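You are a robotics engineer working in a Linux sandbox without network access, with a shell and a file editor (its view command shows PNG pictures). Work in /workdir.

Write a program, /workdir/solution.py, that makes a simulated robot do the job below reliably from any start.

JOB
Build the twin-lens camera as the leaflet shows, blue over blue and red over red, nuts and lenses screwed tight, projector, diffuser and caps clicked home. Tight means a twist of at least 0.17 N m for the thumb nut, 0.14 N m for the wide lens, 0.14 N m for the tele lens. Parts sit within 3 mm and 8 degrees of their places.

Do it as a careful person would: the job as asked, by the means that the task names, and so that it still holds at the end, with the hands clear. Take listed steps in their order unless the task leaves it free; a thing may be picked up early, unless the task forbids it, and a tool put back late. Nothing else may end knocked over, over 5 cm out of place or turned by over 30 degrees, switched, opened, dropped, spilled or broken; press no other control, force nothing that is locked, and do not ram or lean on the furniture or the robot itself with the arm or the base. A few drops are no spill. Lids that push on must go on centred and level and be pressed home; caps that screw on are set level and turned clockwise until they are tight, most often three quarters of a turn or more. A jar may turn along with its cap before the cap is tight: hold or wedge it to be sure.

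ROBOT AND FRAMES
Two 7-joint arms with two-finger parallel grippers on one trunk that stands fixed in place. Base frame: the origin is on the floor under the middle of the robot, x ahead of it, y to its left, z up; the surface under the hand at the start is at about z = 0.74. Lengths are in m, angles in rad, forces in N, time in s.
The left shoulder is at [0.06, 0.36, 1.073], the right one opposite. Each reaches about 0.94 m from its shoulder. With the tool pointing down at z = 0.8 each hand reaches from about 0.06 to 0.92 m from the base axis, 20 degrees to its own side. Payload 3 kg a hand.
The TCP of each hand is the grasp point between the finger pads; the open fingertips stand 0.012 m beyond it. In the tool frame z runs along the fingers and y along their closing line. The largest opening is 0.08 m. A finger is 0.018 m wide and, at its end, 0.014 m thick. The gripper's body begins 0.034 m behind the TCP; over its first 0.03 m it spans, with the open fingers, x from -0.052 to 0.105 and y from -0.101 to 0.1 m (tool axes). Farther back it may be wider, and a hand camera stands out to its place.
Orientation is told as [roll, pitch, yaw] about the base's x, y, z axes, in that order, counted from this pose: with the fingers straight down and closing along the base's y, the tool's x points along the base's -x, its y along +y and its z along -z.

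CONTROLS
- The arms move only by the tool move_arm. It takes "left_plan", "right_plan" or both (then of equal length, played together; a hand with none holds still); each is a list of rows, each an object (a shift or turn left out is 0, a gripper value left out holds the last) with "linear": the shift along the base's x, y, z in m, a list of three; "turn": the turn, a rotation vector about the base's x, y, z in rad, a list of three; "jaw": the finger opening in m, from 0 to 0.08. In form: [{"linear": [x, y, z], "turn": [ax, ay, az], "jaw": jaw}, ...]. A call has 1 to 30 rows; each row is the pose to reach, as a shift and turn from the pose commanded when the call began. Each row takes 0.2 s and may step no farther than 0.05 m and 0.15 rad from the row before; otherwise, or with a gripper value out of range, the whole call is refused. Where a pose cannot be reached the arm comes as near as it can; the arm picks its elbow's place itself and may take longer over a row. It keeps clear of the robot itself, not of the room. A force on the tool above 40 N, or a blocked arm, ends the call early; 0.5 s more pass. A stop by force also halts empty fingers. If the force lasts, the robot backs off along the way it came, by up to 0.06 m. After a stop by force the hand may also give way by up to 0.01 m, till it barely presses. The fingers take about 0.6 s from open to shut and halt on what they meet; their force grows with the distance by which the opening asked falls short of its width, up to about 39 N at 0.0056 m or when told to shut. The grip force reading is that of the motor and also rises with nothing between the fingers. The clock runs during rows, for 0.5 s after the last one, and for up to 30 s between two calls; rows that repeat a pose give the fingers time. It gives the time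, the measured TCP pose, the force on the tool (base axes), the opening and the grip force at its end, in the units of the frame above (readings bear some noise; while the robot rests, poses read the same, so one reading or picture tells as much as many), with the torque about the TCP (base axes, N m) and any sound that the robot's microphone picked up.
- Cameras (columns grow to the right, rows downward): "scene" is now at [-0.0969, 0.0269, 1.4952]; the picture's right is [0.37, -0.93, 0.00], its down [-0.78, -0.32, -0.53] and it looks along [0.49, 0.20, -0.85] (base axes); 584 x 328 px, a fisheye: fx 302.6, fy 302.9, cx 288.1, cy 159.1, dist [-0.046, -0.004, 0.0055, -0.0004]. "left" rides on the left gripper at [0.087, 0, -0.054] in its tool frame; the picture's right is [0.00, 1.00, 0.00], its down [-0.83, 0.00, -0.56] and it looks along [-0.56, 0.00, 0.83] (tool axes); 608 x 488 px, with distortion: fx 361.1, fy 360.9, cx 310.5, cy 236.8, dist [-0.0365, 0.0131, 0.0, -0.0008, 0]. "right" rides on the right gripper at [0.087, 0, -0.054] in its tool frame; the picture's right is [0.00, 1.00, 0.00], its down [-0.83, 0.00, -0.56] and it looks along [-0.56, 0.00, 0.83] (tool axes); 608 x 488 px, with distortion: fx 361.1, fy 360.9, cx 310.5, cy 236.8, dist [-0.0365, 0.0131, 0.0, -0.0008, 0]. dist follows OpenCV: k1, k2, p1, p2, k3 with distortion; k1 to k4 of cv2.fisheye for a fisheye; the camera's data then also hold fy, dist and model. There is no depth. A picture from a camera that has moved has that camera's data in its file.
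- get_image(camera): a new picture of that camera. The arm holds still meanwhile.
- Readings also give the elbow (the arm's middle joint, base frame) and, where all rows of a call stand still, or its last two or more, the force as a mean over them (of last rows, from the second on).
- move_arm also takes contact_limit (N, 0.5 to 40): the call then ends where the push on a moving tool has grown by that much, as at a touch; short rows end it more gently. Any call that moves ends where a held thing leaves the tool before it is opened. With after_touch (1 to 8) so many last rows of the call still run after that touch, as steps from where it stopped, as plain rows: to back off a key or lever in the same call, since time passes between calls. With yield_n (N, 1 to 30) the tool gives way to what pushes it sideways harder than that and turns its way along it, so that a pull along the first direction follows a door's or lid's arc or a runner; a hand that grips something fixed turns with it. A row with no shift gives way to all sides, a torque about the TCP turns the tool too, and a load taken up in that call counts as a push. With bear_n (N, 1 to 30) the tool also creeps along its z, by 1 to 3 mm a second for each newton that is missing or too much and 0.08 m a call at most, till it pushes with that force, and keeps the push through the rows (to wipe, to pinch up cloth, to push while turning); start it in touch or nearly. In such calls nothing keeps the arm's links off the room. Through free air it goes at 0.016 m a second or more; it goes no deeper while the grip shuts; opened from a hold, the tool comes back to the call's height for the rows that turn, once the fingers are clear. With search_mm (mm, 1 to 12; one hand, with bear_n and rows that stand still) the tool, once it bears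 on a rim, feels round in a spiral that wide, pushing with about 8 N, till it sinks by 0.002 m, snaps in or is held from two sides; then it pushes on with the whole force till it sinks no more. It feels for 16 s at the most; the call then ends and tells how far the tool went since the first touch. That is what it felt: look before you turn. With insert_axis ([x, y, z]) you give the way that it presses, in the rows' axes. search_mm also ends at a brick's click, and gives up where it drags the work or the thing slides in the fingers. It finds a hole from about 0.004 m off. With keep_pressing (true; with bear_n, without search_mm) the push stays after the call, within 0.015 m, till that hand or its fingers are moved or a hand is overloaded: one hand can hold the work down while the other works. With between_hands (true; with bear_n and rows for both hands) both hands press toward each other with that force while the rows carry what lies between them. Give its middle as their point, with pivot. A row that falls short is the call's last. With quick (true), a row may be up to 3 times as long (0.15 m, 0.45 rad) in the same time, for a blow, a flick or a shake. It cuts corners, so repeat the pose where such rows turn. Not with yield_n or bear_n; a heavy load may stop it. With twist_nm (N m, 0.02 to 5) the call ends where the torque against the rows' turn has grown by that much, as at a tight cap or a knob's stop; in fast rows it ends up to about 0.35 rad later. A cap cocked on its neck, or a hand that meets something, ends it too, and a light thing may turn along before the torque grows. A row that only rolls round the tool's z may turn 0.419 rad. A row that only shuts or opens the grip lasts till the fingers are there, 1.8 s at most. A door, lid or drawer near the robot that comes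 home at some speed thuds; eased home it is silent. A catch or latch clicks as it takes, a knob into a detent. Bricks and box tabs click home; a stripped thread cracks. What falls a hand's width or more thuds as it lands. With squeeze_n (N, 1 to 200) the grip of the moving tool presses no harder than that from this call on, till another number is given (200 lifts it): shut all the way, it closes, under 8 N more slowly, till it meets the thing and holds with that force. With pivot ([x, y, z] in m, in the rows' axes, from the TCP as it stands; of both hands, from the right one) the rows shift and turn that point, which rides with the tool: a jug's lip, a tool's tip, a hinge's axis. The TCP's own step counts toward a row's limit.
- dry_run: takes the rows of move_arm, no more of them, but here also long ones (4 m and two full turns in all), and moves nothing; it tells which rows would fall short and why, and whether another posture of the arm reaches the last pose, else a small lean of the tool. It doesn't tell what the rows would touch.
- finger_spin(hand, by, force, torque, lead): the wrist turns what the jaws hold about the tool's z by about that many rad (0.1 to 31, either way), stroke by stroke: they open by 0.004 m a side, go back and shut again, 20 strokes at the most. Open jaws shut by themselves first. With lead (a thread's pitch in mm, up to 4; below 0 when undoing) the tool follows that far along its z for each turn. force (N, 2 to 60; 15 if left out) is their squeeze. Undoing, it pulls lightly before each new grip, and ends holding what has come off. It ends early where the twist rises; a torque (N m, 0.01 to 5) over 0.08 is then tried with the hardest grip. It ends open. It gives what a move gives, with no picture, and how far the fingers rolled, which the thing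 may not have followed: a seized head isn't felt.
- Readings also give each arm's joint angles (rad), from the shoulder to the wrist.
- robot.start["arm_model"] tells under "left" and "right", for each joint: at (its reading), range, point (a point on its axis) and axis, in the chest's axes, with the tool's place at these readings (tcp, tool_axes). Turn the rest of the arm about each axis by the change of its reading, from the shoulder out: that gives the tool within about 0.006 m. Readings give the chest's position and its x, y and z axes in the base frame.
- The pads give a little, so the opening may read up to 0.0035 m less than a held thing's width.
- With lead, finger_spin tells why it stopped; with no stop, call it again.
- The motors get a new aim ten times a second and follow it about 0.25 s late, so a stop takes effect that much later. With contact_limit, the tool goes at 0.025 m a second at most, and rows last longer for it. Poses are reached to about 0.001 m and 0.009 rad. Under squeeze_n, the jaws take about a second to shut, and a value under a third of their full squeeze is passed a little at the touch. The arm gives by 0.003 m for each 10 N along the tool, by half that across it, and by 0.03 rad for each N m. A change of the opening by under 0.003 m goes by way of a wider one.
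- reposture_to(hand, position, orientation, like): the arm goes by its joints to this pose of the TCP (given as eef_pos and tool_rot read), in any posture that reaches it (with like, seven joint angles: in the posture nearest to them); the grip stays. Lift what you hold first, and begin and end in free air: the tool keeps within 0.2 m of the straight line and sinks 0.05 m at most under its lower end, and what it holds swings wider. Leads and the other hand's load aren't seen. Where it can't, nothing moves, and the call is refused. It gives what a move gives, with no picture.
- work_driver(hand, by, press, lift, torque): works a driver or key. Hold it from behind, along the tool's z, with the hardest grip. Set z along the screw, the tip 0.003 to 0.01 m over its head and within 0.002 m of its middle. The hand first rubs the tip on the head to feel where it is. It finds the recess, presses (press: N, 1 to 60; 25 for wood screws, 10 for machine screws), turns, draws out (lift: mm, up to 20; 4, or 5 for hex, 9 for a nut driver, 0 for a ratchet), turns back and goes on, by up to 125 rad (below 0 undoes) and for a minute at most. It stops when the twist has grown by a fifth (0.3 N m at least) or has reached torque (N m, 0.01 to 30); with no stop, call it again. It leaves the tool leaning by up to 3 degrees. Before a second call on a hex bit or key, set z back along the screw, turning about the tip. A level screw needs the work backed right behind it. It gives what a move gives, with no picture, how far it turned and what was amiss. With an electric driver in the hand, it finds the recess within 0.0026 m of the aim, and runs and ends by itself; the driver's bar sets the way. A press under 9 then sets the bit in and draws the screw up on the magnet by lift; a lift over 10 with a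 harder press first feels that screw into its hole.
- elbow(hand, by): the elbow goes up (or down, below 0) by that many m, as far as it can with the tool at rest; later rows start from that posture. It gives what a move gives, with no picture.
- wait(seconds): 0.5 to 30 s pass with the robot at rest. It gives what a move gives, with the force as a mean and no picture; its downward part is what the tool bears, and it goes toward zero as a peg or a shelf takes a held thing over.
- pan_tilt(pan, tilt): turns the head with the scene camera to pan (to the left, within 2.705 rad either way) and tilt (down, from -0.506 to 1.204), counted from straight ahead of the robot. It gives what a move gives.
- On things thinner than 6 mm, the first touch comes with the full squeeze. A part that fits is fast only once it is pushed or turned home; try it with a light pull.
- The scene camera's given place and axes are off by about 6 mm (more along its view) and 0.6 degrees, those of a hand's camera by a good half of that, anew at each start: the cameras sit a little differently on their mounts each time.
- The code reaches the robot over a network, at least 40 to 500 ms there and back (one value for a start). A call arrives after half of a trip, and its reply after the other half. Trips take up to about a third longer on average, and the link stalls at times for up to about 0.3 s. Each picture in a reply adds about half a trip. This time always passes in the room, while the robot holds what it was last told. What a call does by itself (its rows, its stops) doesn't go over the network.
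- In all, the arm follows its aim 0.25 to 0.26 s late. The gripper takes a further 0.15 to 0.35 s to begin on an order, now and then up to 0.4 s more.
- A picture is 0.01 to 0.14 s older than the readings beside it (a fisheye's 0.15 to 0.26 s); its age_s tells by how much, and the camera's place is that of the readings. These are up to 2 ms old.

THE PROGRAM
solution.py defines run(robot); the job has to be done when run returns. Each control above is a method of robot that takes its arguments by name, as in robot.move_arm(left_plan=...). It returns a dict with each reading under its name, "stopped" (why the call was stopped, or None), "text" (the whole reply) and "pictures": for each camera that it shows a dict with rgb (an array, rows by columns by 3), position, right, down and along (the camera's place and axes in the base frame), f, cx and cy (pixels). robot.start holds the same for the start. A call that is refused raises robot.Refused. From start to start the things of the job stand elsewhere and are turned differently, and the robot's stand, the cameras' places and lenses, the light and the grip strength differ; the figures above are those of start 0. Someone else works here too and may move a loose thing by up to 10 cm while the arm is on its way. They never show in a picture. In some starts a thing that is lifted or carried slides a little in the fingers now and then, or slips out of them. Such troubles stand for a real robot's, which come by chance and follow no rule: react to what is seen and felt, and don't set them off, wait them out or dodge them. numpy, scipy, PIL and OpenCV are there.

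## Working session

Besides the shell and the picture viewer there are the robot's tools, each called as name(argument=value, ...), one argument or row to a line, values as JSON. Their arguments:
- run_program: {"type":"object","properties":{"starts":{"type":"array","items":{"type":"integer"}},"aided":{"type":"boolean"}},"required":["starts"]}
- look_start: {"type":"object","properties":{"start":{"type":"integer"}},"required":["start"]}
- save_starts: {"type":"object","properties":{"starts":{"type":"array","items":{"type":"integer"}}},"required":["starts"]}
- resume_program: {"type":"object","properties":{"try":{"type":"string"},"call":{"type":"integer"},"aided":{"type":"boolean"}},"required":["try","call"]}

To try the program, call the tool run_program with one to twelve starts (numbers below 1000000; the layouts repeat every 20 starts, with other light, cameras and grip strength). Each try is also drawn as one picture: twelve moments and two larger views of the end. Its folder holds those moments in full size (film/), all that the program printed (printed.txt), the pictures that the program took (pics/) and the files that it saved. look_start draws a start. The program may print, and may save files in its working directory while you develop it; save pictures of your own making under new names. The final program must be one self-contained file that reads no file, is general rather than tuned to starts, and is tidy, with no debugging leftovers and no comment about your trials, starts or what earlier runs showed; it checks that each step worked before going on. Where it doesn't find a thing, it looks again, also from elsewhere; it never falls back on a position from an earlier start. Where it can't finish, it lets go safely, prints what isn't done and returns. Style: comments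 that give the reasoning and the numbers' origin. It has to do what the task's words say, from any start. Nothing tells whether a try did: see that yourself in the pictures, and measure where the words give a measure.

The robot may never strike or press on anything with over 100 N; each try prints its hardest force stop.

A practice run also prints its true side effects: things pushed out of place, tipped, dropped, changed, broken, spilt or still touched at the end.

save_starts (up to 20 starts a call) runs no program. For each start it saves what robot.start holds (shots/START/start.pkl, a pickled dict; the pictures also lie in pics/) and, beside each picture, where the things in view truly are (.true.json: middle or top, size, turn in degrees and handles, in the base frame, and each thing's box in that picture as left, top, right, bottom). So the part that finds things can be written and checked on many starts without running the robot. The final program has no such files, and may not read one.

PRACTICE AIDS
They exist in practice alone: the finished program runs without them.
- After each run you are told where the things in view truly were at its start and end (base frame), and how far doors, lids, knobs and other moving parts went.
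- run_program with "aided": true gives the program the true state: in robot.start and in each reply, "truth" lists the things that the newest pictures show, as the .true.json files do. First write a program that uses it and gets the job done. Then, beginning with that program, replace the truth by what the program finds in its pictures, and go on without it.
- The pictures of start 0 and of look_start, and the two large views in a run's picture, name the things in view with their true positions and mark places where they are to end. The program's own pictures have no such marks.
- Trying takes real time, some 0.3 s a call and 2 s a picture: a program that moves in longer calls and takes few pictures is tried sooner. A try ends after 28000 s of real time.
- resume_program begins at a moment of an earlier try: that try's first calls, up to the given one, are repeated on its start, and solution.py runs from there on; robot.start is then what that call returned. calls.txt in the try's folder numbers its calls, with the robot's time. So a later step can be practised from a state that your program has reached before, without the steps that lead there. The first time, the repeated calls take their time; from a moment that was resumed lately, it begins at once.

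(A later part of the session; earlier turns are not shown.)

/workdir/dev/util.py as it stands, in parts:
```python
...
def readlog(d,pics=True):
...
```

run_program(
  starts=[136],
  aided=true,
)

```text
start 136: the program ran to its end; ended at 1172 s after 620 calls; force stops 0; side effects: none; picture: runs/028_start136/film.png
truly, at the start (base frame, m): camera base middle [0.584, 0.017, 0.771], turned 28.0 degrees; sensor board middle [0.537, 0.494, 0.747], turned 121.0 degrees; light baffle middle [0.409, 0.223, 0.751], turned 80.0 degrees; spacer middle [0.724, -0.14, 0.755], turned 145.0 degrees; sensor board middle [0.417, 0.331, 0.747], turned -23.0 degrees; filter cell middle [0.609, 0.143, 0.747], turned 84.0 degrees; light baffle middle [0.421, 0.068, 0.751], turned -22.0 degrees; spacer middle [0.595, -0.371, 0.755], turned 144.0 degrees; front plate middle [0.586, 0.31, 0.759], turned -75.0 degrees; thumb nut middle [0.514, -0.114, 0.747], turned 96.0 degrees; thumb nut middle [0.643, -0.223, 0.747], turned 158.0 degrees; dot projector middle [0.447, -0.207, 0.753], turned 162.0 degrees; diffuser middle [0.58, -0.269, 0.749], turned 69.0 degrees; wide lens middle [0.585, -0.153, 0.76], turned -142.0 degrees; lens cap middle [0.375, -0.241, 0.746], turned 2.0 degrees; tele lens middle [0.723, -0.308, 0.77], turned 49.0 degrees
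truly, at the end (base frame, m): camera base middle [0.584, 0.017, 0.771], turned 28.0 degrees; sensor board middle [0.628, 0.041, 0.769], turned 29.0 degrees; filter cell middle [0.628, 0.041, 0.778], turned -71.0 degrees; light baffle middle [0.628, 0.041, 0.775], turned 16.0 degrees; spacer middle [0.724, -0.14, 0.755], turned 145.0 degrees; sensor board middle [0.54, -0.006, 0.769], turned -152.0 degrees; filter cell middle [0.54, -0.006, 0.778], turned -27.0 degrees; light baffle middle [0.539, -0.006, 0.775], turned -151.0 degrees; spacer middle [0.595, -0.371, 0.755], turned 144.0 degrees; front plate middle [0.586, 0.31, 0.759], turned -75.0 degrees; thumb nut middle [0.514, -0.114, 0.747], turned 96.0 degrees; thumb nut middle [0.643, -0.223, 0.747], turned 158.0 degrees; dot projector middle [0.359, -0.231, 0.751], turned 137.0 degrees; diffuser middle [0.58, -0.269, 0.749], turned 69.0 degrees; wide lens middle [0.585, -0.153, 0.76], turned -142.0 degrees; lens cap middle [0.354, -0.279, 0.746], turned 12.0 degrees
] seek projector [616. 678.] 0.15 [633.1 685.2 753.3] 180 T[-274.1 -916.2   -2.3]tilt90
[584 997s] seek projector [544. 678.] 0.15 [633.1 685.2 753.3] 180 T[-274.1 -916.2   -2.3]tilt90
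[584 997s] seek projector [516. 670.] 0.15 [633.1 685.2 753.3] 180 T[-274.1 -916.2   -2.3]tilt90
[584 997s] seek projector [492. 670.] 0.15 [633.1 685.2 753.3] 180 T[-274.1 -916.2   -2.3]tilt90
[584 997s] seek projector [452. 670.] 0.15 [633.1 685.2 753.3] 180 T[-274.1 -916.2   -2.3]tilt90
[589 1038s]   unwind left -0.45 -> -0.005 [ 0.1  0.3  0.3  2.   4.  -2. ]
[594 1049s]   unwind left 0.52 -> 0.07 [ 0.2 -0.2  0.5 -1.  -3.   2. ]
[596 1050s] seek projector [568. 678.] 0.09 [553.1 686.2 758.2] 132 T[-194.1 -917.2   -7.2]tilt90
[596 1050s] seek projector [596. 678.] 0.09 [553.1 686.2 758.2] 132 T[-194.1 -917.2   -7.2]tilt90
[596 1050s] seek projector [544. 678.] 0.15 [525.8 685.5 753.4] 180 T[-166.8 -916.5   -2.4]tilt90
[596 1050s] seek projector [620. 678.] 0.15 [525.8 685.5 753.4] 180 T[-166.8 -916.5   -2.4]tilt90
[596 1050s] seek projector [476. 670.] 0.15 [525.8 685.5 753.4] 180 T[-166.8 -916.5   -2.4]tilt90
[596 1050s] seek projector [504. 670.] 0.15 [525.8 685.5 753.4] 180 T[-166.8 -916.5   -2.4]tilt90
[601 1091s]   unwind left -0.35 -> 0.002 [ 0.3  0.3  0.1  3.  -3.   3. ]
[606 1102s]   unwind left 0.57 -> -0.01 [ 0.3 -0.1 -0.4  0.  -3.   0. ]
[608 1103s] seek projector [972. 582.] 0.06 [978.2 569.5 753.4] 0 T[-619.2 -800.5   -2.4]tilt90
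[608 1103s] seek projector [960. 602.] 0.08 [942.6 602.  757.2] 121 T[-583.6 -833.    -6.2]tilt90
[608 1103s] seek projector [972. 558.] 0.08 [963.  555.3 755. ] 180 T[-604.  -786.3   -4. ]tilt90
[608 1103s] seek projector [936. 606.] 0.08 [963.  555.3 755. ] 180 T[-604.  -786.3   -4. ]tilt90
[608 1103s] seek projector [956. 542.] 0.08 [963.  555.3 755. ] 180 T[-604.  -786.3   -4. ]tilt90
[608 1103s] seek projector [1028.  610.] 0.08 [963.  555.3 755. ] 180 T[-604.  -786.3   -4. ]tilt90
[608 1103s] seek projector [1028.  634.] 0.08 [963.  555.3 755. ] 180 T[-604.  -786.3   -4. ]tilt90
[608 1103s] seek projector [1028.  586.] 0.08 [963.  555.3 755. ] 180 T[-604.  -786.3   -4. ]tilt90
[619 1154s] seek projector [ 360. -230.] 0.36 [ 360.8 -231.8  761.7] 78 T[ -1.8   0.8 -10.7]tilt90
[619 1154s] seek projector [ 344. -246.] 0.41 [ 358.5 -231.1  751.8] 91 T[ 0.5  0.1 -0.8]tilt90
Stopped: no projector was found. Not done: projector, spacer, spacer, plate, nut, nut, diffuser, wide, tele, blue cap, red cap.
[620 1172s] real time 1194 cpu 355
```

```bash
cd /workdir && grep -v unwind runs/028_start136/printed.txt | cut -c1-200 | sed -n 18,140p
```

```text
[102 148s]   stock blue cap [ 374.1 -241.1  740. ] 0 [0.99, 0.98]
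[102 148s]   stock baffle [409.3 223.3 740. ] 0 [0.97, 0.92]
[102 148s]   stock board [536.7 494.4 740. ] -59 [0.9, 0.83]
[102 148s]   wrong [(0.78, 'baffle'), (0.86, 'diffuser'), (0.8, 'diffuser'), (0.77, 'nut'), (0.9, 'diffuser'), (0.89, 'diffuser'), (0.82, 'nut'), (0.73, 'nut'), (0.88, 'diffuser'), (0.73, 'baffle'), (
 [ 780.  312.  740.]]
[102 148s] == board -50
[107 178s]   pick board [-0.3 -0.   0. ] 0.94 T[-0.   0.3  0. ]yaw0
[110 181s]   pick board [ 0.1 -0.   0. ] 0.95 T[-0.1  0.3  0. ]yaw0
[120 190s]   pick board [ 0.1 -0.6  0. ] 0.9 T[-0.2 -0.1  0. ]yaw0
[120 190s]   held [-0.2 -0.3 17.3] 0.0253 T[-0.2 -0.1  0. ]yaw0
[126 200s] TOPPLED board [(array([419., 456., 747.]), 0)]
[138 222s] seek board [420. 454.] 0.87 [419.3 456.  747.4] 0 T[-0.3  0.  -0.4]yaw0
[141 244s]   pick board [-0.2 -0.1  0. ] 0.93 T[-0.1  0.1  0. ]yaw0
[144 246s]   pick board [-0.   0.1  0. ] 0.96 T[-0.1  0.   0. ]yaw0
[155 257s]   pick board [0.  0.2 0. ] 0.92 T[-0.1 -0.2  0. ]yaw1
[155 257s]   held [ 0.3 -0.4 17.6] 0.0258 T[-0.1 -0.2  0. ]yaw1
[161 268s]   grip [ 0.1 -0.   0.1] [-0.   0.7 -1.1] 0.68 0.76 T[-0.1 -0.  -0.3]yaw-0 T[-0.1 -0.  -0.2]yaw-1
[161 268s]   work [-0.  -0.1  0. ] 0.0019 0.92 0.96 T[ 0.5 -0.1 -0.1]yaw-0
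[161 268s]   host [-0. -0.  0.] 0.0 0.92
[165 272s]   aim T[-0.3 -0.1 -0. ]yaw0 T[ 0.5 -0.1 -0.1]yaw-0
[166 274s]   touch 5.5  T[-0.4 -0.2 -0.5]yaw0
[167 277s]   STOP stopped in row 2 (left hand): it sank and bears again, or is held from two sides; the commanded pose is now the measured one [ 539.    -7.2  779.7   -0.1    0.  -136.8]
[167 277s]   search 0.1  T[-0.2 -0.  -0.1]yaw0
[171 280s]   work [0. 0. 0.] 0.0002 0.86 0.97 T[ 0.4 -0.1 -0.1]yaw-0
[171 280s]   confirm board [-0.4 -0.1  0. ] -0.0008 0.85 0.86 T[-0.2 -0.1  0. ]yaw-0 T[-0.6 -0.2  0. ]yaw-0
[171 280s] == board 50
[174 287s]   pick board [ 0.1 -0.3  0. ] 0.94 T[ 0.2 -0.1  0. ]yaw-0
[177 289s]   pick board [-0.2  0.2  0. ] 0.96 T[ 0.4 -0.3  0. ]yaw-0
[182 296s]   pick board [-0.2 -0.1  0. ] 0.93 T[ 0.6 -0.2  0. ]yaw1
[182 296s]   held [-0.3 -0.3 16.9] 0.0256 T[ 0.6 -0.2  0. ]yaw1
[189 308s]   grip [ 0.2  0.  -0. ] [-0.   0.9 -1. ] 0.69 0.78 T[-0.1 -0.3  0.2]yaw1 T[-0.2 -0.4  0.2]yaw-0
[189 308s]   work [-0.4 -0.4  0. ] 0.0004 0.79 0.83 T[ 0.9  0.3 -0.1]yaw-0
[189 308s]   host [0. 0. 0.] -0.0 0.77
[190 310s]   aim T[ 0.1 -0.1  0.2]yaw1 T[ 0.9  0.3 -0.1]yaw-0
[191 312s]   touch 0.2  T[-0.4 -0.5 -0.2]yaw1
[195 316s]   work [0.1 0.3 0. ] -0.0007 0.78 0.92 T[ 0.8  0.  -0.1]yaw-0
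[195 316s]   confirm board [0.1 0.6 0. ] 0.0074 0.79 0.9 T[-0.2 -0.4  0. ]yaw0 T[-0.2  0.2  0. ]yaw1
[195 316s] == filter -50
[199 322s]   pick filter [-0.5 -0.3  0. ] 0.96 T[ 0.8 -0.2  0. ]
[202 324s]   pick filter [0.1 0.4 0. ] 0.98 T[ 0.7 -0.6  0. ]
[209 331s]   pick filter [ 0.1 -0.3  0. ] 0.97 T[ 0.6 -0.3  0. ]
[209 331s]   held [-0.1  0.  19.5] 0.0187 T[ 0.6 -0.3  0. ]
[216 342s] TOPPLED filter [(array([474., 230., 747.]), 0), (array([538., 165., 747.]), 0)]
[226 362s]   work [0.3 0.5 0. ] -0.0001 0.89 0.83 T[ 0.5 -0.5 -0.1]yaw-0
[226 362s] seek filter [532. 162.] 0.81 [537.5 164.6 746.6] 0 T[0.5 0.4 0.4]
[229 374s]   pick filter [0.1 0.1 0. ] 0.96 T[0.4 0.3 0. ]
[232 376s]   pick filter [-0.1 -0.   0. ] 0.97 T[0.5 0.3 0. ]
[244 388s]   pick filter [-0.5 -0.4  0. ] 0.98 T[-0.1 -0.3  0. ]
[244 388s]   held [-0.8 -0.1 20.6] 0.0186 T[-0.1 -0.3  0. ]
[249 395s]   grip [ 0.4 -0.  -0.3] [ 0.  -0.1  0. ] 0.8 0.97 T[-0.2  0.1  0.2] T[-0.3 -0.2 -0.1]
[249 395s]   work [ 0.  -0.2  0. ] 0.0 0.65 0.9 T[ 0.4 -0.3 -0.1]yaw-0
[249 395s]   host [ 0.1 -0.1  0. ] 0.0001 0.75
[253 399s]   aim T[ 0.1  0.3 -0.1] T[ 0.4 -0.3 -0.1]yaw-0
[254 401s]   touch 0.3  T[-0.1  0.3 -0. ]
[258 405s]   work [-0.2 -0.2  0. ] -0.0007 0.63 0.92 T[ 0.6 -0.1 -0.1]yaw-0
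[258 405s]   confirm filter [0.3 0.4 0. ] 0.0 0.65 0.89 T[0.6 0.6 0.3] T[0.9 1.  0.3]
[258 405s] == filter 50
[262 411s]   pick filter [-0.7  0.5  0. ] 0.97 T[0.8 0.1 0. ]
[265 413s]   pick filter [-0.1 -0.2  0. ] 0.99 T[0.9 0.3 0. ]
[273 421s]   pick filter [0.9 0.2 0. ] 0.98 T[0.  0.1 0. ]
[273 421s]   held [-0.2 -0.  19.4] 0.019 T[0.  0.1 0. ]
[278 430s]   grip [-0.2 -0.  -0. ] [-0.  -2.7 -0. ] 0.63 0.94 T[-0.3  0.4  0.6] T[-0.3  0.3  0.6]
[278 430s]   work [0.3 0.2 0. ] 0.0026 0.58 0.94 T[ 0.3 -0.3 -0.1]yaw-1
[278 430s]   host [-0.2 -0.5  0. ] 0.0008 0.71
[279 432s]   aim T[-0.5  0.3 -0.4] T[ 0.3 -0.3 -0.1]yaw-1
[280 433s]   touch 0.2  T[-0.2 -0.4  0.1]
[284 437s]   work [0.  0.1 0. ] -0.0004 0.69 0.84 T[ 0.3 -0.4 -0.1]yaw-1
[284 437s]   confirm filter [-0.3  0.1  0. ] 0.0 0.7 0.92 T[-0.1 -0.5  0.3] T[-0.5 -0.3  0.3]
[284 437s] == baffle -50
[287 441s]   pick baffle [0.1 0.2 0. ] 0.97 T[-0.1 -0.2 -0.5]
[290 443s]   pick baffle [-0.3 -0.   0. ] 0.99 T[ 0.2 -0.2 -0.5]
[302 456s]   pick baffle [ 0.3 -0.1  0. ] 1.0 T[-0.1 -0.1  0.5]
[302 456s]   held [ 0.4 -0.1 21.5] 0.0331 T[-0.1 -0.1  0.5]
[309 466s] TOPPLED baffle [(array([456., 107., 751.]), 0)]
[319 486s]   work [-0.2  0.4  0. ] -0.002 0.9 0.87 T[ 0.5 -0.8 -0.1]yaw-0
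[319 486s] seek baffle [448. 102.] 0.95 [456.2 107.1 751.7] 0 T[-0.2 -0.1 -0.7]
[322 498s]   pick baffle [0.1 0.2 0. ] 0.96 T[-0.2 -0.2 -0.5]
[325 500s]   pick baffle [-0.1 -0.2  0. ] 0.99 T[-0.2 -0.  -0.5]
[334 510s]   pick baffle [ 0.4 -0.3  0. ] 1.0 T[0.4 0.3 0.5]
[334 510s]   held [-0.2 -0.2 21.8] 0.0325 T[0.4 0.3 0.5]
[339 517s]   grip [ 0.3 -0.  -0.3] [-0.  -0.1 -0. ] 0.98 0.99 T[-0.3  0.7  0.4] T[-0.5  0.5  0.1]
[339 517s]   work [ 0.1 -0.7  0. ] 0.0012 0.85 0.91 T[ 0.3 -0.1 -0.1]yaw-0
[339 517s]   host [0.  0.2 0. ] -0.0014 0.77
[340 519s]   aim T[-0.3 -0.1  0.2] T[ 0.3 -0.1 -0.1]yaw-0
[341 522s]   touch -0.4  T[-0.1 -0.1 -0.1]
[345 526s]   work [-0.1 -0.   0. ] 0.0002 0.72 0.92 T[ 0.5 -0.1 -0.1]yaw-0
[345 526s]   confirm baffle [0.  1.2 0. ] 0.0 0.68 0.99 T[-0.4 -0.4 -0.5] T[-0.3  0.8 -0.5]
[345 526s] == baffle 50
[348 531s]   pick baffle [-0.1 -0.   0. ] 0.94 T[-0.1 -0.2 -0.5]
[351 534s]   pick baffle [0.1 0.  0. ] 0.99 T[-0.2 -0.3 -0.5]
[360 543s]   pick baffle [-0.1 -0.2  0. ] 1.0 T[-0.1 -0.1  0.5]
[360 543s]   held [-0.6 -0.  22.2] 0.0333 T[-0.1 -0.1  0.5]
[365 552s]   grip [ 0.1 -0.  -0.1] [-0. -0. -0.] 1.0 0.99 T[-0.6 -0.4 -0.2] T[-0.6 -0.5 -0.3]
[365 552s]   work [-0.2  0.1  0. ] -0.0031 0.73 0.91 T[ 0.7 -0.3 -0.1]yaw-0
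[365 552s]   host [0.1 0.3 0. ] -0.0008 0.71
[366 554s]   aim T[-0.3 -0.1  0.6] T[ 0.7 -0.3 -0.1]yaw-0
[367 557s]   touch -0.4  T[-0.6 -0.  -0.1]
[371 561s]   work [0.4 0.1 0. ] 0.0017 0.7 0.85 T[ 0.2 -0.4 -0.1]yaw-0
[371 561s]   confirm baffle [1.  0.2 0. ] 0.0 0.65 0.99 T[-0.7 -0.8 -0.5] T[ 0.4 -0.6 -0.5]
[371 561s] == projector 0
[371 561s]   shift right projector 0 [  0.   0. 105.] 21.4 [0. 0. 0.]
[375 569s]   pick projector [ 0.  -0.2  0. ] 0.94 T[ 0.2 -0.2 -0.5]
[378 572s]   pick projector [0.2 0.4 0. ] 0.91 T[ 0.  -0.5 -0.5]
[388 582s]   pick projector [0.5 0.3 0. ] 0.91 T[ 0.6 -0.8  0.5]
[388 582s]   held [ 0.2  0.  25.5] 0.0212 T[ 0.6 -0.8  0.5]
[389 584s]   set down right projector [ 436.1 -157.8  765.5] [ 0.   0.  73.2  0.   0. ]
[397 600s]   pick projector [-0.1 -0.2  0. ] 0.86 T[ 0.5 -0.4 -0.5]
[400 602s]   pick projector [-0.   0.4  0. ] 0.95 T[ 0.5 -0.8 -0.5]
[412 614s]   pick projector [-0.7 -0.9  0. ] 0.91 T[0.2 0.2 0.5]
[412 614s]   held [-1.7 -0.2 25.2] 0.021 T[0.2 0.2 0.5]
[418 622s] TOPPLED projector []
[430 647s] seek projector [ 360. -230.] 0.45 [ 358.7 -230.9  752.5] 96 T[ 0.3 -0.1 -1.5]tilt90
[489 740s] seek projector [ 360. -230.] 0.35 [ 360.6 -231.8  761.4] 78 T[ -1.6   0.8 -10.4]tilt90
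[489 740s] seek projector [ 344. -246.] 0.52 [ 358.3 -231.1  751.6] 88 T[ 0.7  0.1 -0.6]tilt90
[501 781s] seek projector [972. 582.] 0.07 [970.5 562.8 756.2] 133 T[-611.5 -793.8   -5.2]tilt90
[501 781s] seek projector [960. 602.] 0.08 [943.  602.3 755.3] 112 T[-584.  -833.3   -4.3]tilt90
[501 781s] seek projector [972. 558.] 0.08 [943.  602.3 755.3] 112 T[-584.  -833.3   -4.3]tilt90
[501 781s] seek projector [936. 606.] 0.08 [943.  602.3 755.3] 112 T[-584.  -833.3   -4.3]tilt90
[501 781s] seek projector [956. 542.] 0.09 [959.3 550.5 755.1] 180 T[-600.3 -781.5   -4.1]tilt90
[501 781s] seek projector [1028.  606.] 0.09 [959.3 550.5 755.1] 180 T[-600.3 -781.5   -4.1]tilt90
[501 781s] seek projector [1028.  630.] 0.09 [959.3 550.5 755.1] 180 T[-600.3 -781.5   -4.1]tilt90
[501 781s] seek projector [1024.  582.] 0.09 [959.3 550.5 755.1] 180 T[-600.3 -781.5   -4.1]tilt90
[513 835s] seek projector [972. 582.] 0.08 [969.8 562.9 756.7] 132 T[-610.8 -793.9   -5.7]tilt90
```

View /workdir/runs/028_start136/film.png

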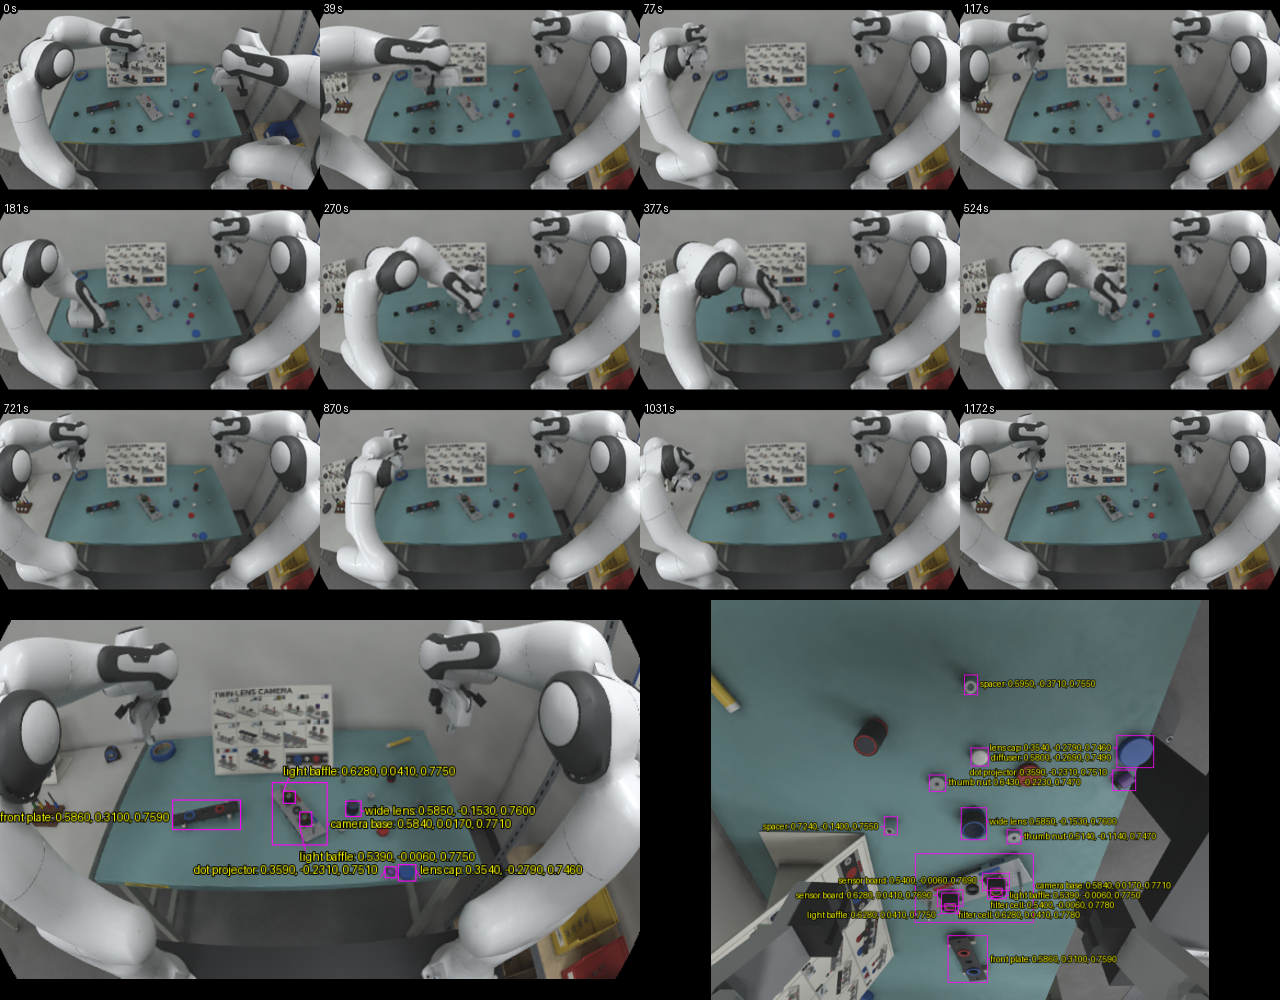

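```bash
cd /workdir/dev && cat pics.py vis.py replay.py util.py t_hunt.py drops.py; ./py pics.py 028_start136 419 431
```

```text
import sys; sys.path.insert(0,'/workdir/dev')
from util import *
L=readlog(sys.argv[1]); lo=int(sys.argv[2]) if len(sys.argv)>2 else 0; hi=int(sys.argv[3]) if len(sys.argv)>3 else 10**9
full=len(sys.argv)>4
ims=[]
for n,name,k,e in L:
    if name=='get_image' and lo<=n<=hi:
        i=list(e['pictures'].values())[0]['rgb'][::-1,::-1]
        i=cv2.resize(i,(456,366),interpolation=cv2.INTER_AREA) if full else i[:300,130:470]
        ims.append(cv2.putText(np.ascontiguousarray(gam(i,0.75)),str(n),(4,14),0,0.5,(255,255,0)))
    if e.get('stopped') and 'passed its limit' in e['stopped']: print(n,e['stopped'][:90],e['left_eef_pos'],e['left_tool_rot'])
save('a',grid(ims,4 if full else 5))
import sys; sys.path.insert(0,'/workdir/dev')
from util import *
import json
__name__='vis'
exec(compile(''.join(open(f).read() for f in sorted(glob.glob('/workdir/src/p*.py'))+['/workdir/dev/debug.py']),'/workdir/solution.py','exec'))
np.set_printoptions(precision=2,suppress=True,linewidth=200)
TOOL0=np.diag([-1.,1,-1])
import util
def hand_of(e,h):
    return fingers(np.array(e[h+'_eef_pos']),Rotation.from_euler('xyz',e[h+'_tool_rot']).as_matrix()@TOOL0,e[h+'_opening'])
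def logviews(run,mount=None,lo=0,hi=10**9):
    """views of a log: (n, side, view, truth)"""
    out=[]; last=None; tint={}; m0={}
    for n,name,k,e in readlog(run):
        if name=='get_image':
            h=k['camera']
            if h=='scene': continue
            p=e['pictures'][h]; hand=hand_of(last,h)
            if h not in m0: m0[h]=np.r_[(np.array(p['position'])-hand.position)@camera_axes(p),0,0,0]
            if not lo<=n<=hi and h in tint: continue
            v=View(p,hand,(mount or {}).get(h,m0[h]),tint.get(h)); tint[h]=v.tint; v.m0=m0[h]; v.n=n; v.side=h; v.truth=e.get('truth')
            if lo<=n<=hi: out.append(v)
        elif 'left_eef_pos' in e: last=e
    return out
def draw(v,things,others=[],k=3,crop=True,pad=25,width=2,size=None):
    im=gam(up(v.rgb.astype(np.uint8),k),0.65).copy()
    for t in things:
        P,T=t.edges(v.position); vis=v.cast([v.hand]+things+others,P-v.position)[0]>0.995
        for u in v.project(P[vis]): cv2.circle(im,tuple(np.rint((u+.5)*k-.5).astype(int).tolist()),1+(k>3),(255,255,0),-1)
    if crop:
        u=np.vstack([v.project(t.corners()) for t in things]); c=(u.min(0)+u.max(0))/2*k
        s=size or int((u.max(0)-u.min(0)).max()*k+pad)
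        im=cv2.getRectSubPix(im,(s,s),tuple(c))
    return np.ascontiguousarray(im[::-1,::-1])
"""replay(run, upto): runs the current src against a log; returns the Job as it is at call `upto`"""
import sys; sys.path.insert(0,'/workdir/dev')
from vis import *
class Halt(BaseException): pass
class Fake:
    class Refused(Exception): pass
    def __init__(s,run,upto):
        d=sorted(glob.glob('/workdir/runs/'+run+'*'))[0]
        s.L=readlog(run); s.start=pickle.load(open(d+'/start.pkl','rb')); s.k=0; s.upto=upto
    def __getattr__(s,name):
        def f(**k):
            if s.k>=min(s.upto,len(s.L)): raise Halt()
            n,nm,kk,e=s.L[s.k]
            if nm!=name:
                if name=='reposture_to': raise s.Refused()
                print('DIVERGED at',n,nm,name); raise Halt()
            s.k+=1; return e
        return f
def replay(run,upto=10**9,quiet=False):
    import vis
    DBG.update(replay=True,keep=True,n=0)
    jobs=[]; init=Job.__init__
    def spy(self,robot): jobs.append(self); init(self,robot)
    Job.__init__=spy
    try: vis.run(Fake(run,upto))
    except Halt: pass
    Job.__init__=init
    return jobs[0]
if __name__=='__main__':
    replay(sys.argv[1],int(sys.argv[2]) if len(sys.argv)>2 else 10**9)
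import pickle, numpy as np, cv2, glob
def readlog(d,pics=True):
    if not d.startswith('/'): d=sorted(glob.glob('/workdir/runs/'+d+'*'))[0]
    out=[]
    with open(d+'/log.pkl','rb') as f:
        while True:
            try: out.append(pickle.load(f))
            except EOFError: break
    files={c:sorted((f for f in glob.glob('%s/pics/*_%s.png'%(d,c)) if '/000_' not in f),key=lambda f:int(f.split('/')[-1].split('_')[0])) for c in('left','right','scene')}
    for n,name,k,e in out:
        for c,p in e.get('pictures',{}).items():
            if 'rgb' not in p and pics: p['rgb']=cv2.imread(files[c].pop(0))[...,::-1]
    return out
def up(i,k): return cv2.resize(i,None,fx=k,fy=k,interpolation=cv2.INTER_CUBIC)
def gam(i,g=0.7): return (255*(i/255.)**g).astype(np.uint8)
def save(name,rgb): cv2.imwrite('/tmp/'+name+'.png',np.ascontiguousarray(rgb[...,::-1]))
def grid(ims,n):
    ims=list(ims)
    while len(ims)%n: ims.append(np.zeros_like(ims[0]))
    return np.vstack([np.hstack(ims[k:k+n]) for k in range(0,len(ims),n)])
from drops import *
import time,vis
D=load_drops(os.environ.get('RUNS','025_*'))
def ground_of(x):
    c='/tmp/ground_%s.pkl'%x['run']
    if not os.path.exists(c):
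        g=Ground(.74)
        for v in logviews(x['run'],x['mounts'],0,100): g.add(v)
        pickle.dump((g.bare,g.seen),open(c,'wb'))
    g=Ground(.74); g.bare,g.seen=pickle.load(open(c,'rb'))
    m,h=g.leaflet(); d,s,_=np.moveaxis((g.cells-m)@rz(h),2,0); g.behind=(d>-.004)&(abs(s)<.22+d)
    return g
def one(i):
    x=D[i]; V=views_of(x); K=known_of(x); t=truth_of(x); t0=time.time(); g=ground_of(x)
    C=[Clues(v,K,g) for v in V]
    S=suspects(C,x["kind"],K,g.around(x["at"],.13)); d=[flat(s.position-t['centre'])*1000 for s in S]
    k=int(np.argmin(d)) if S else -1
    line='%2d %-9s %3d rank %d/%d d %2.0f sh %.2f '%(i,x['kind'],t['tilt'],k,len(S),d[k],S[k].sh)
    hunt(C,S[k],K,.74); F=[f[1:] for f in sorted(DBG["hunt"],key=lambda f:-f[0])]
    good=lambda f: np.linalg.norm(f[-1].middle-t['centre'])<.003 and min(abs(np.degrees(f[-1].tilt)-t['tilt']),abs(180-np.degrees(f[-1].tilt)-t['tilt']) if x['kind'] in TWO_WAY else 99)<12
    s=lambda f:'%.2f (%.2f %.2f %.2f %.1f) t%.0f'%(f[0],*f[1].info,np.degrees(f[-1].tilt))
    G=[f for f in F if good(f)]; B=[f for f in F if not good(f)]
    line+='%2.0fs %s %s | bad: %s'%(time.time()-t0,'OK' if good(F[0]) else 'XX',s(G[0]) if G else None,s(B[0]) if B else None)
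    if os.environ.get('OTHER'): line+=' others '+' '.join('%.2f'%hunt(C,o,K,.74)[0] for o in [o for o,e in zip(S,d) if e>15 and flat(o.position-x['at'])<.12][:3])
    print(line,flush=True)
idx=[int(a) for a in sys.argv[1:]] or [i for i in range(len(D)) if i not in (8,10,17,34)]
for i in idx: one(i)
from vis import *
import os
def load_drops(runs='025_*'):
    out=[]
    for d in sorted(glob.glob('/workdir/runs/'+runs)):
        cache='/tmp/drops_%s.pkl'%os.path.basename(d)
        if not os.path.exists(cache):
            D=[]
            with open(d+'/drops.pkl','rb') as f:
                while True:
                    try: D.append(pickle.load(f))
                    except EOFError: break
            L=readlog(d); byn={n:(name,k,e) for n,name,k,e in L}
            for x in D:
                x['pics']=[(byn[n][1]['camera'],byn[n][2]['pictures'][byn[n][1]['camera']],{a:b for a,b in byn[n-1][2].items() if a!='pictures'},byn[n][2].get('truth')) for n in x['ns']]
                x['run']=os.path.basename(d)
            pickle.dump(D,open(cache,'wb'))
        out+=pickle.load(open(cache,'rb'))
    return out
def views_of(x):
    return [View(p,hand_of(e,h),x['mounts'][h]) for h,p,e,t in x['pics']]
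def known_of(x,names=('work','loose','fixed')):
    return [Thing(k,p,a,RAILS if k=='rails' else None) for n in names for k,p,a in x['known'][n]]
def truth_of(x):
    T=[t for p in x['pics'] for t in p[3] or [] if t['name']==NAMES[x['kind']]]
    return min(T,key=lambda t:flat(x['at']-t['centre']))
if __name__=='__main__':
    D=load_drops(); ims=[]
    for i,x in enumerate(D):
        t=truth_of(x); print(i,x['run'][4:],x['kind'],np.round(np.array(t['centre'])*1000),t['tilt'])
        if t['tilt']>3 or t['centre'][2]>0.772:
            row=[]
            for v in views_of(x):
                u=v.project(np.array(t['centre']))
                row.append(gam(up(cv2.getRectSubPix(v.rgb.astype(np.uint8),(90,90),tuple(u.tolist())),1.8),0.75))
            im=np.ascontiguousarray(np.hstack(row)); cv2.putText(im,'%d %s %d'%(i,x['kind'],t['tilt']),(3,12),0,0.45,(255,255,0)); ims.append(im)
    save('a',util.grid(ims,3))
```

View /tmp/a.png

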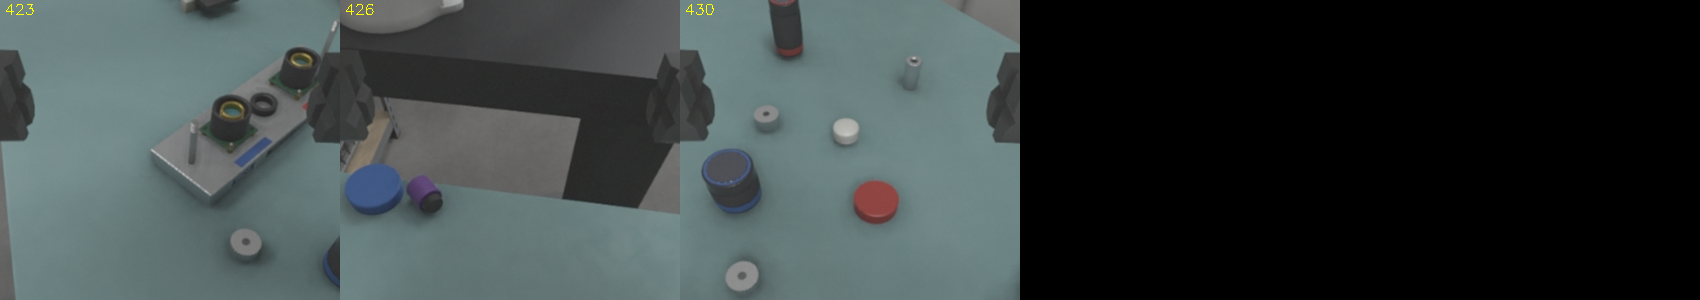

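```bash
cd /workdir/dev && cat track.py; ./py track.py 028_start136 'lens cap' 300 432 | tail -20; ./py - <<'E'
from util import *
L=readlog('028_start136',False)
for n,name,k,e in L:
    if 410<=n<=422 and 'left_eef_pos' in e: print(n,name,e['left_eef_pos'],e['left_tool_rot'],e['left_opening'],e['stopped'])
E
```

```text
# track.py RUN name : print when a thing's truth changes
import sys; sys.path.insert(0,'/workdir/dev')
from util import *
run,name=sys.argv[1],sys.argv[2]; lo=int(sys.argv[3]) if len(sys.argv)>3 else 0; hi=int(sys.argv[4]) if len(sys.argv)>4 else 1e9
L=readlog(run,pics=False); last=None
for n,nm,k,e in L:
    if not lo<=n<=hi: continue
    T=[t for t in e.get('truth') or [] if t['name']==name]
    s=[(np.round(np.array(t['centre'])*1000).astype(int).tolist(),t['tilt'],t['yaw']) for t in T]
    for x in s:
        if last is None: last=[]
        if not any(np.abs(np.array(x[0])-y[0]).max()<2 and abs(x[1]-y[1])<3 for y in last[-4:]):
            print(n,nm,x,{a:np.round(np.array(e[a+'_eef_pos'])*1000).astype(int).tolist() for a in('left','right') if a+'_eef_pos' in e}); last.append(x)
300 move_arm ([375, -241, 746], 0, 2.0) {'left': [421, 68, 762], 'right': [597, -378, 1078]}
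300 move_arm ([504, -237, 746], 0, 90.0) {'left': [421, 68, 762], 'right': [597, -378, 1078]}
415 move_arm ([354, -279, 746], 0, 12.0) {'left': [437, -159, 813], 'right': [601, -380, 1080]}
410 move_arm [0.4352, -0.1566, 0.7652] [0.002, 0.005, -1.722] 0.021 None
411 wait [0.4352, -0.1566, 0.7652] [0.002, 0.005, -1.722] 0.021 None
413 move_arm [0.4349, -0.156, 0.7845] [0.002, 0.005, -1.722] 0.021 None
414 move_arm [0.4368, -0.1591, 0.8137] [-0.009, 1.049, -2.335] 0.021 None
415 move_arm [0.4366, -0.1586, 0.8132] [-0.01, 1.047, -2.337] 0.0802 None
416 move_arm [0.4076, -0.1898, 0.8385] [-0.012, 1.047, -2.337] 0.0802 None
417 wait [0.4076, -0.1898, 0.8384] [-0.01, 1.047, -2.337] 0.0802 None
419 move_arm [0.5982, 0.3801, 1.08] [-0.004, -0.002, -1.573] 0.0802 None
420 reposture_to [0.5983, 0.3801, 1.0804] [-0.002, 0.001, -1.573] 0.0802 None
421 move_arm [0.5983, 0.3799, 1.0797] [-0.002, 0.001, -1.573] 0.0802 None
422 wait [0.5983, 0.3799, 1.0798] [-0.002, 0.001, -1.573] 0.0802 None
```

```bash
cd /workdir/dev && ./py - <<'E'
from util import *
L=readlog('028_start136',False)
for n,name,k,e in L:
    if 371<=n<=418: print(n,name,[np.round(np.array(t['centre'])*1000).astype(int).tolist() for t in e.get('truth') or [] if t['name'] in('lens cap','dot projector')], e.get('left_eef_pos'),e.get('right_eef_pos'))
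E
```

```text
371 get_image [[447, -207, 753], [375, -241, 746], [504, -237, 746]] None None
372 move_arm [[447, -207, 753], [375, -241, 746], [504, -237, 746]] [0.5983, 0.378, 1.082] [0.5977, -0.3789, 1.0776]
373 move_arm [[447, -207, 753], [375, -241, 746], [504, -237, 746]] [0.5981, 0.3778, 1.082] [0.4463, -0.2065, 0.815]
374 wait [[447, -207, 753], [375, -241, 746], [504, -237, 746]] [0.5982, 0.3782, 1.0819] [0.4461, -0.2066, 0.8148]
375 get_image [[447, -207, 753], [375, -241, 746], [504, -237, 746]] None None
376 move_arm [[447, -207, 753], [375, -241, 746], [504, -237, 746]] [0.5981, 0.3778, 1.0822] [0.4469, -0.2067, 0.7836]
377 wait [[447, -207, 753], [375, -241, 746], [504, -237, 746]] [0.5983, 0.3778, 1.0819] [0.4471, -0.2071, 0.7835]
378 get_image [[447, -207, 753], [375, -241, 746], [504, -237, 746]] None None
379 move_arm [[447, -207, 753], [375, -241, 746], [504, -237, 746]] [0.5983, 0.3779, 1.0819] [0.4471, -0.2071, 0.7845]
380 move_arm [[447, -207, 753], [375, -241, 746], [504, -237, 746]] [0.5983, 0.378, 1.0819] [0.4471, -0.2061, 0.7842]
381 move_arm [[447, -207, 753], [375, -241, 746], [504, -237, 746]] [0.5982, 0.3779, 1.0819] [0.4473, -0.2054, 0.7645]
382 move_arm [[447, -207, 753], [375, -241, 746], [504, -237, 746]] [0.5983, 0.3779, 1.0819] [0.4462, -0.2071, 0.7644]
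383 move_arm [[447, -207, 753], [375, -241, 746], [504, -237, 746]] [0.5982, 0.3779, 1.0819] [0.4475, -0.206, 0.7641]
384 move_arm [[447, -207, 753], [375, -241, 746], [504, -237, 746]] [0.5983, 0.3779, 1.0819] [0.4472, -0.2072, 0.7657]
385 move_arm [[447, -207, 753], [375, -241, 746], [504, -237, 746]] [0.5983, 0.3779, 1.0819] [0.4474, -0.2059, 0.7655]
386 move_arm [[448, -207, 754], [375, -241, 746], [504, -237, 746]] [0.5983, 0.3779, 1.0819] [0.4474, -0.206, 0.7654]
387 wait [[448, -207, 754], [375, -241, 746], [504, -237, 746]] [0.5983, 0.3779, 1.0819] [0.4474, -0.206, 0.7655]
388 get_image [[448, -207, 754], [375, -241, 746], [504, -237, 746]] None None
389 move_arm [[446, -208, 774], [375, -241, 746], [504, -237, 746]] [0.5984, 0.3779, 1.0818] [0.4459, -0.207, 0.7857]
390 move_arm [[437, -159, 779], [375, -241, 746], [504, -237, 746]] [0.5983, 0.3779, 1.0819] [0.4373, -0.1579, 0.7906]
391 move_arm [[436, -158, 754], [375, -241, 746], [504, -237, 746]] [0.5983, 0.3779, 1.0819] [0.4357, -0.1572, 0.7654]
392 move_arm [[436, -158, 753], [375, -241, 746], [504, -237, 746]] [0.5983, 0.3779, 1.0819] [0.4357, -0.1572, 0.7654]
393 move_arm [[436, -158, 753], [375, -241, 746], [504, -237, 746]] [0.5984, 0.3779, 1.0818] [0.4353, -0.157, 0.7993]
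394 move_arm [[436, -158, 753], [375, -241, 746], [504, -237, 746]] [0.5982, 0.3781, 1.0819] [0.6006, -0.3803, 1.0796]
395 move_arm [[436, -158, 753], [375, -241, 746], [504, -237, 746]] [0.4357, -0.1562, 0.8155] [0.6006, -0.3798, 1.0797]
396 wait [[436, -158, 753], [375, -241, 746], [504, -237, 746]] [0.4361, -0.1563, 0.8155] [0.6006, -0.3804, 1.0795]
397 get_image [[436, -158, 753], [375, -241, 746], [504, -237, 746]] None None
398 move_arm [[436, -158, 753], [375, -241, 746], [504, -237, 746]] [0.4353, -0.1572, 0.7845] [0.6006, -0.3798, 1.0796]
399 wait [[436, -158, 753], [375, -241, 746], [504, -237, 746]] [0.435, -0.1566, 0.7838] [0.6008, -0.38, 1.0795]
400 get_image [[436, -158, 753], [375, -241, 746], [504, -237, 746]] None None
401 move_arm [[436, -158, 753], [375, -241, 746], [504, -237, 746]] [0.4349, -0.1578, 0.7838] [0.6007, -0.3801, 1.0795]
402 move_arm [[436, -158, 753], [375, -241, 746], [504, -237, 746]] [0.4361, -0.1578, 0.7839] [0.6007, -0.3801, 1.0795]
403 move_arm [[436, -158, 753], [375, -241, 746], [504, -237, 746]] [0.4352, -0.1576, 0.7837] [0.6007, -0.3801, 1.0795]
404 move_arm [[436, -158, 753], [375, -241, 746], [504, -237, 746]] [0.4357, -0.1565, 0.7837] [0.6007, -0.3801, 1.0795]
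405 move_arm [[436, -158, 753], [375, -241, 746], [504, -237, 746]] [0.4357, -0.1581, 0.7652] [0.6008, -0.38, 1.0795]
406 move_arm [[436, -158, 753], [375, -241, 746], [504, -237, 746]] [0.4348, -0.1581, 0.7642] [0.6007, -0.38, 1.0795]
407 move_arm [[436, -158, 753], [375, -241, 746], [504, -237, 746]] [0.436, -0.1567, 0.7648] [0.6007, -0.3801, 1.0795]
408 move_arm [[436, -158, 753], [375, -241, 746], [504, -237, 746]] [0.4361, -0.1576, 0.7651] [0.6008, -0.3801, 1.0795]
409 move_arm [[436, -158, 753], [375, -241, 746], [504, -237, 746]] [0.4352, -0.1566, 0.7652] [0.6007, -0.3801, 1.0795]
410 move_arm [[435, -158, 754], [375, -241, 746], [504, -237, 746]] [0.4352, -0.1566, 0.7652] [0.6007, -0.3801, 1.0795]
411 wait [[435, -158, 754], [375, -241, 746], [504, -237, 746]] [0.4352, -0.1566, 0.7652] [0.6007, -0.3801, 1.0795]
412 get_image [[435, -158, 754], [375, -241, 746], [504, -237, 746]] None None
413 move_arm [[435, -157, 773], [375, -241, 746], [504, -237, 746]] [0.4349, -0.156, 0.7845] [0.6007, -0.3801, 1.0795]
414 move_arm [[443, -152, 807], [375, -241, 746], [504, -237, 746]] [0.4368, -0.1591, 0.8137] [0.6007, -0.38, 1.0796]
415 move_arm [[359, -231, 751], [354, -279, 746], [504, -237, 746]] [0.4366, -0.1586, 0.8132] [0.6007, -0.3801, 1.0796]
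416 move_arm [[359, -231, 751], [354, -279, 746], [504, -237, 746]] [0.4076, -0.1898, 0.8385] [0.6009, -0.38, 1.0795]
417 wait [[359, -231, 751], [354, -279, 746], [504, -237, 746]] [0.4076, -0.1898, 0.8384] [0.6007, -0.3801, 1.0795]
418 get_image [[359, -231, 751], [354, -279, 746], [504, -237, 746]] None None
```

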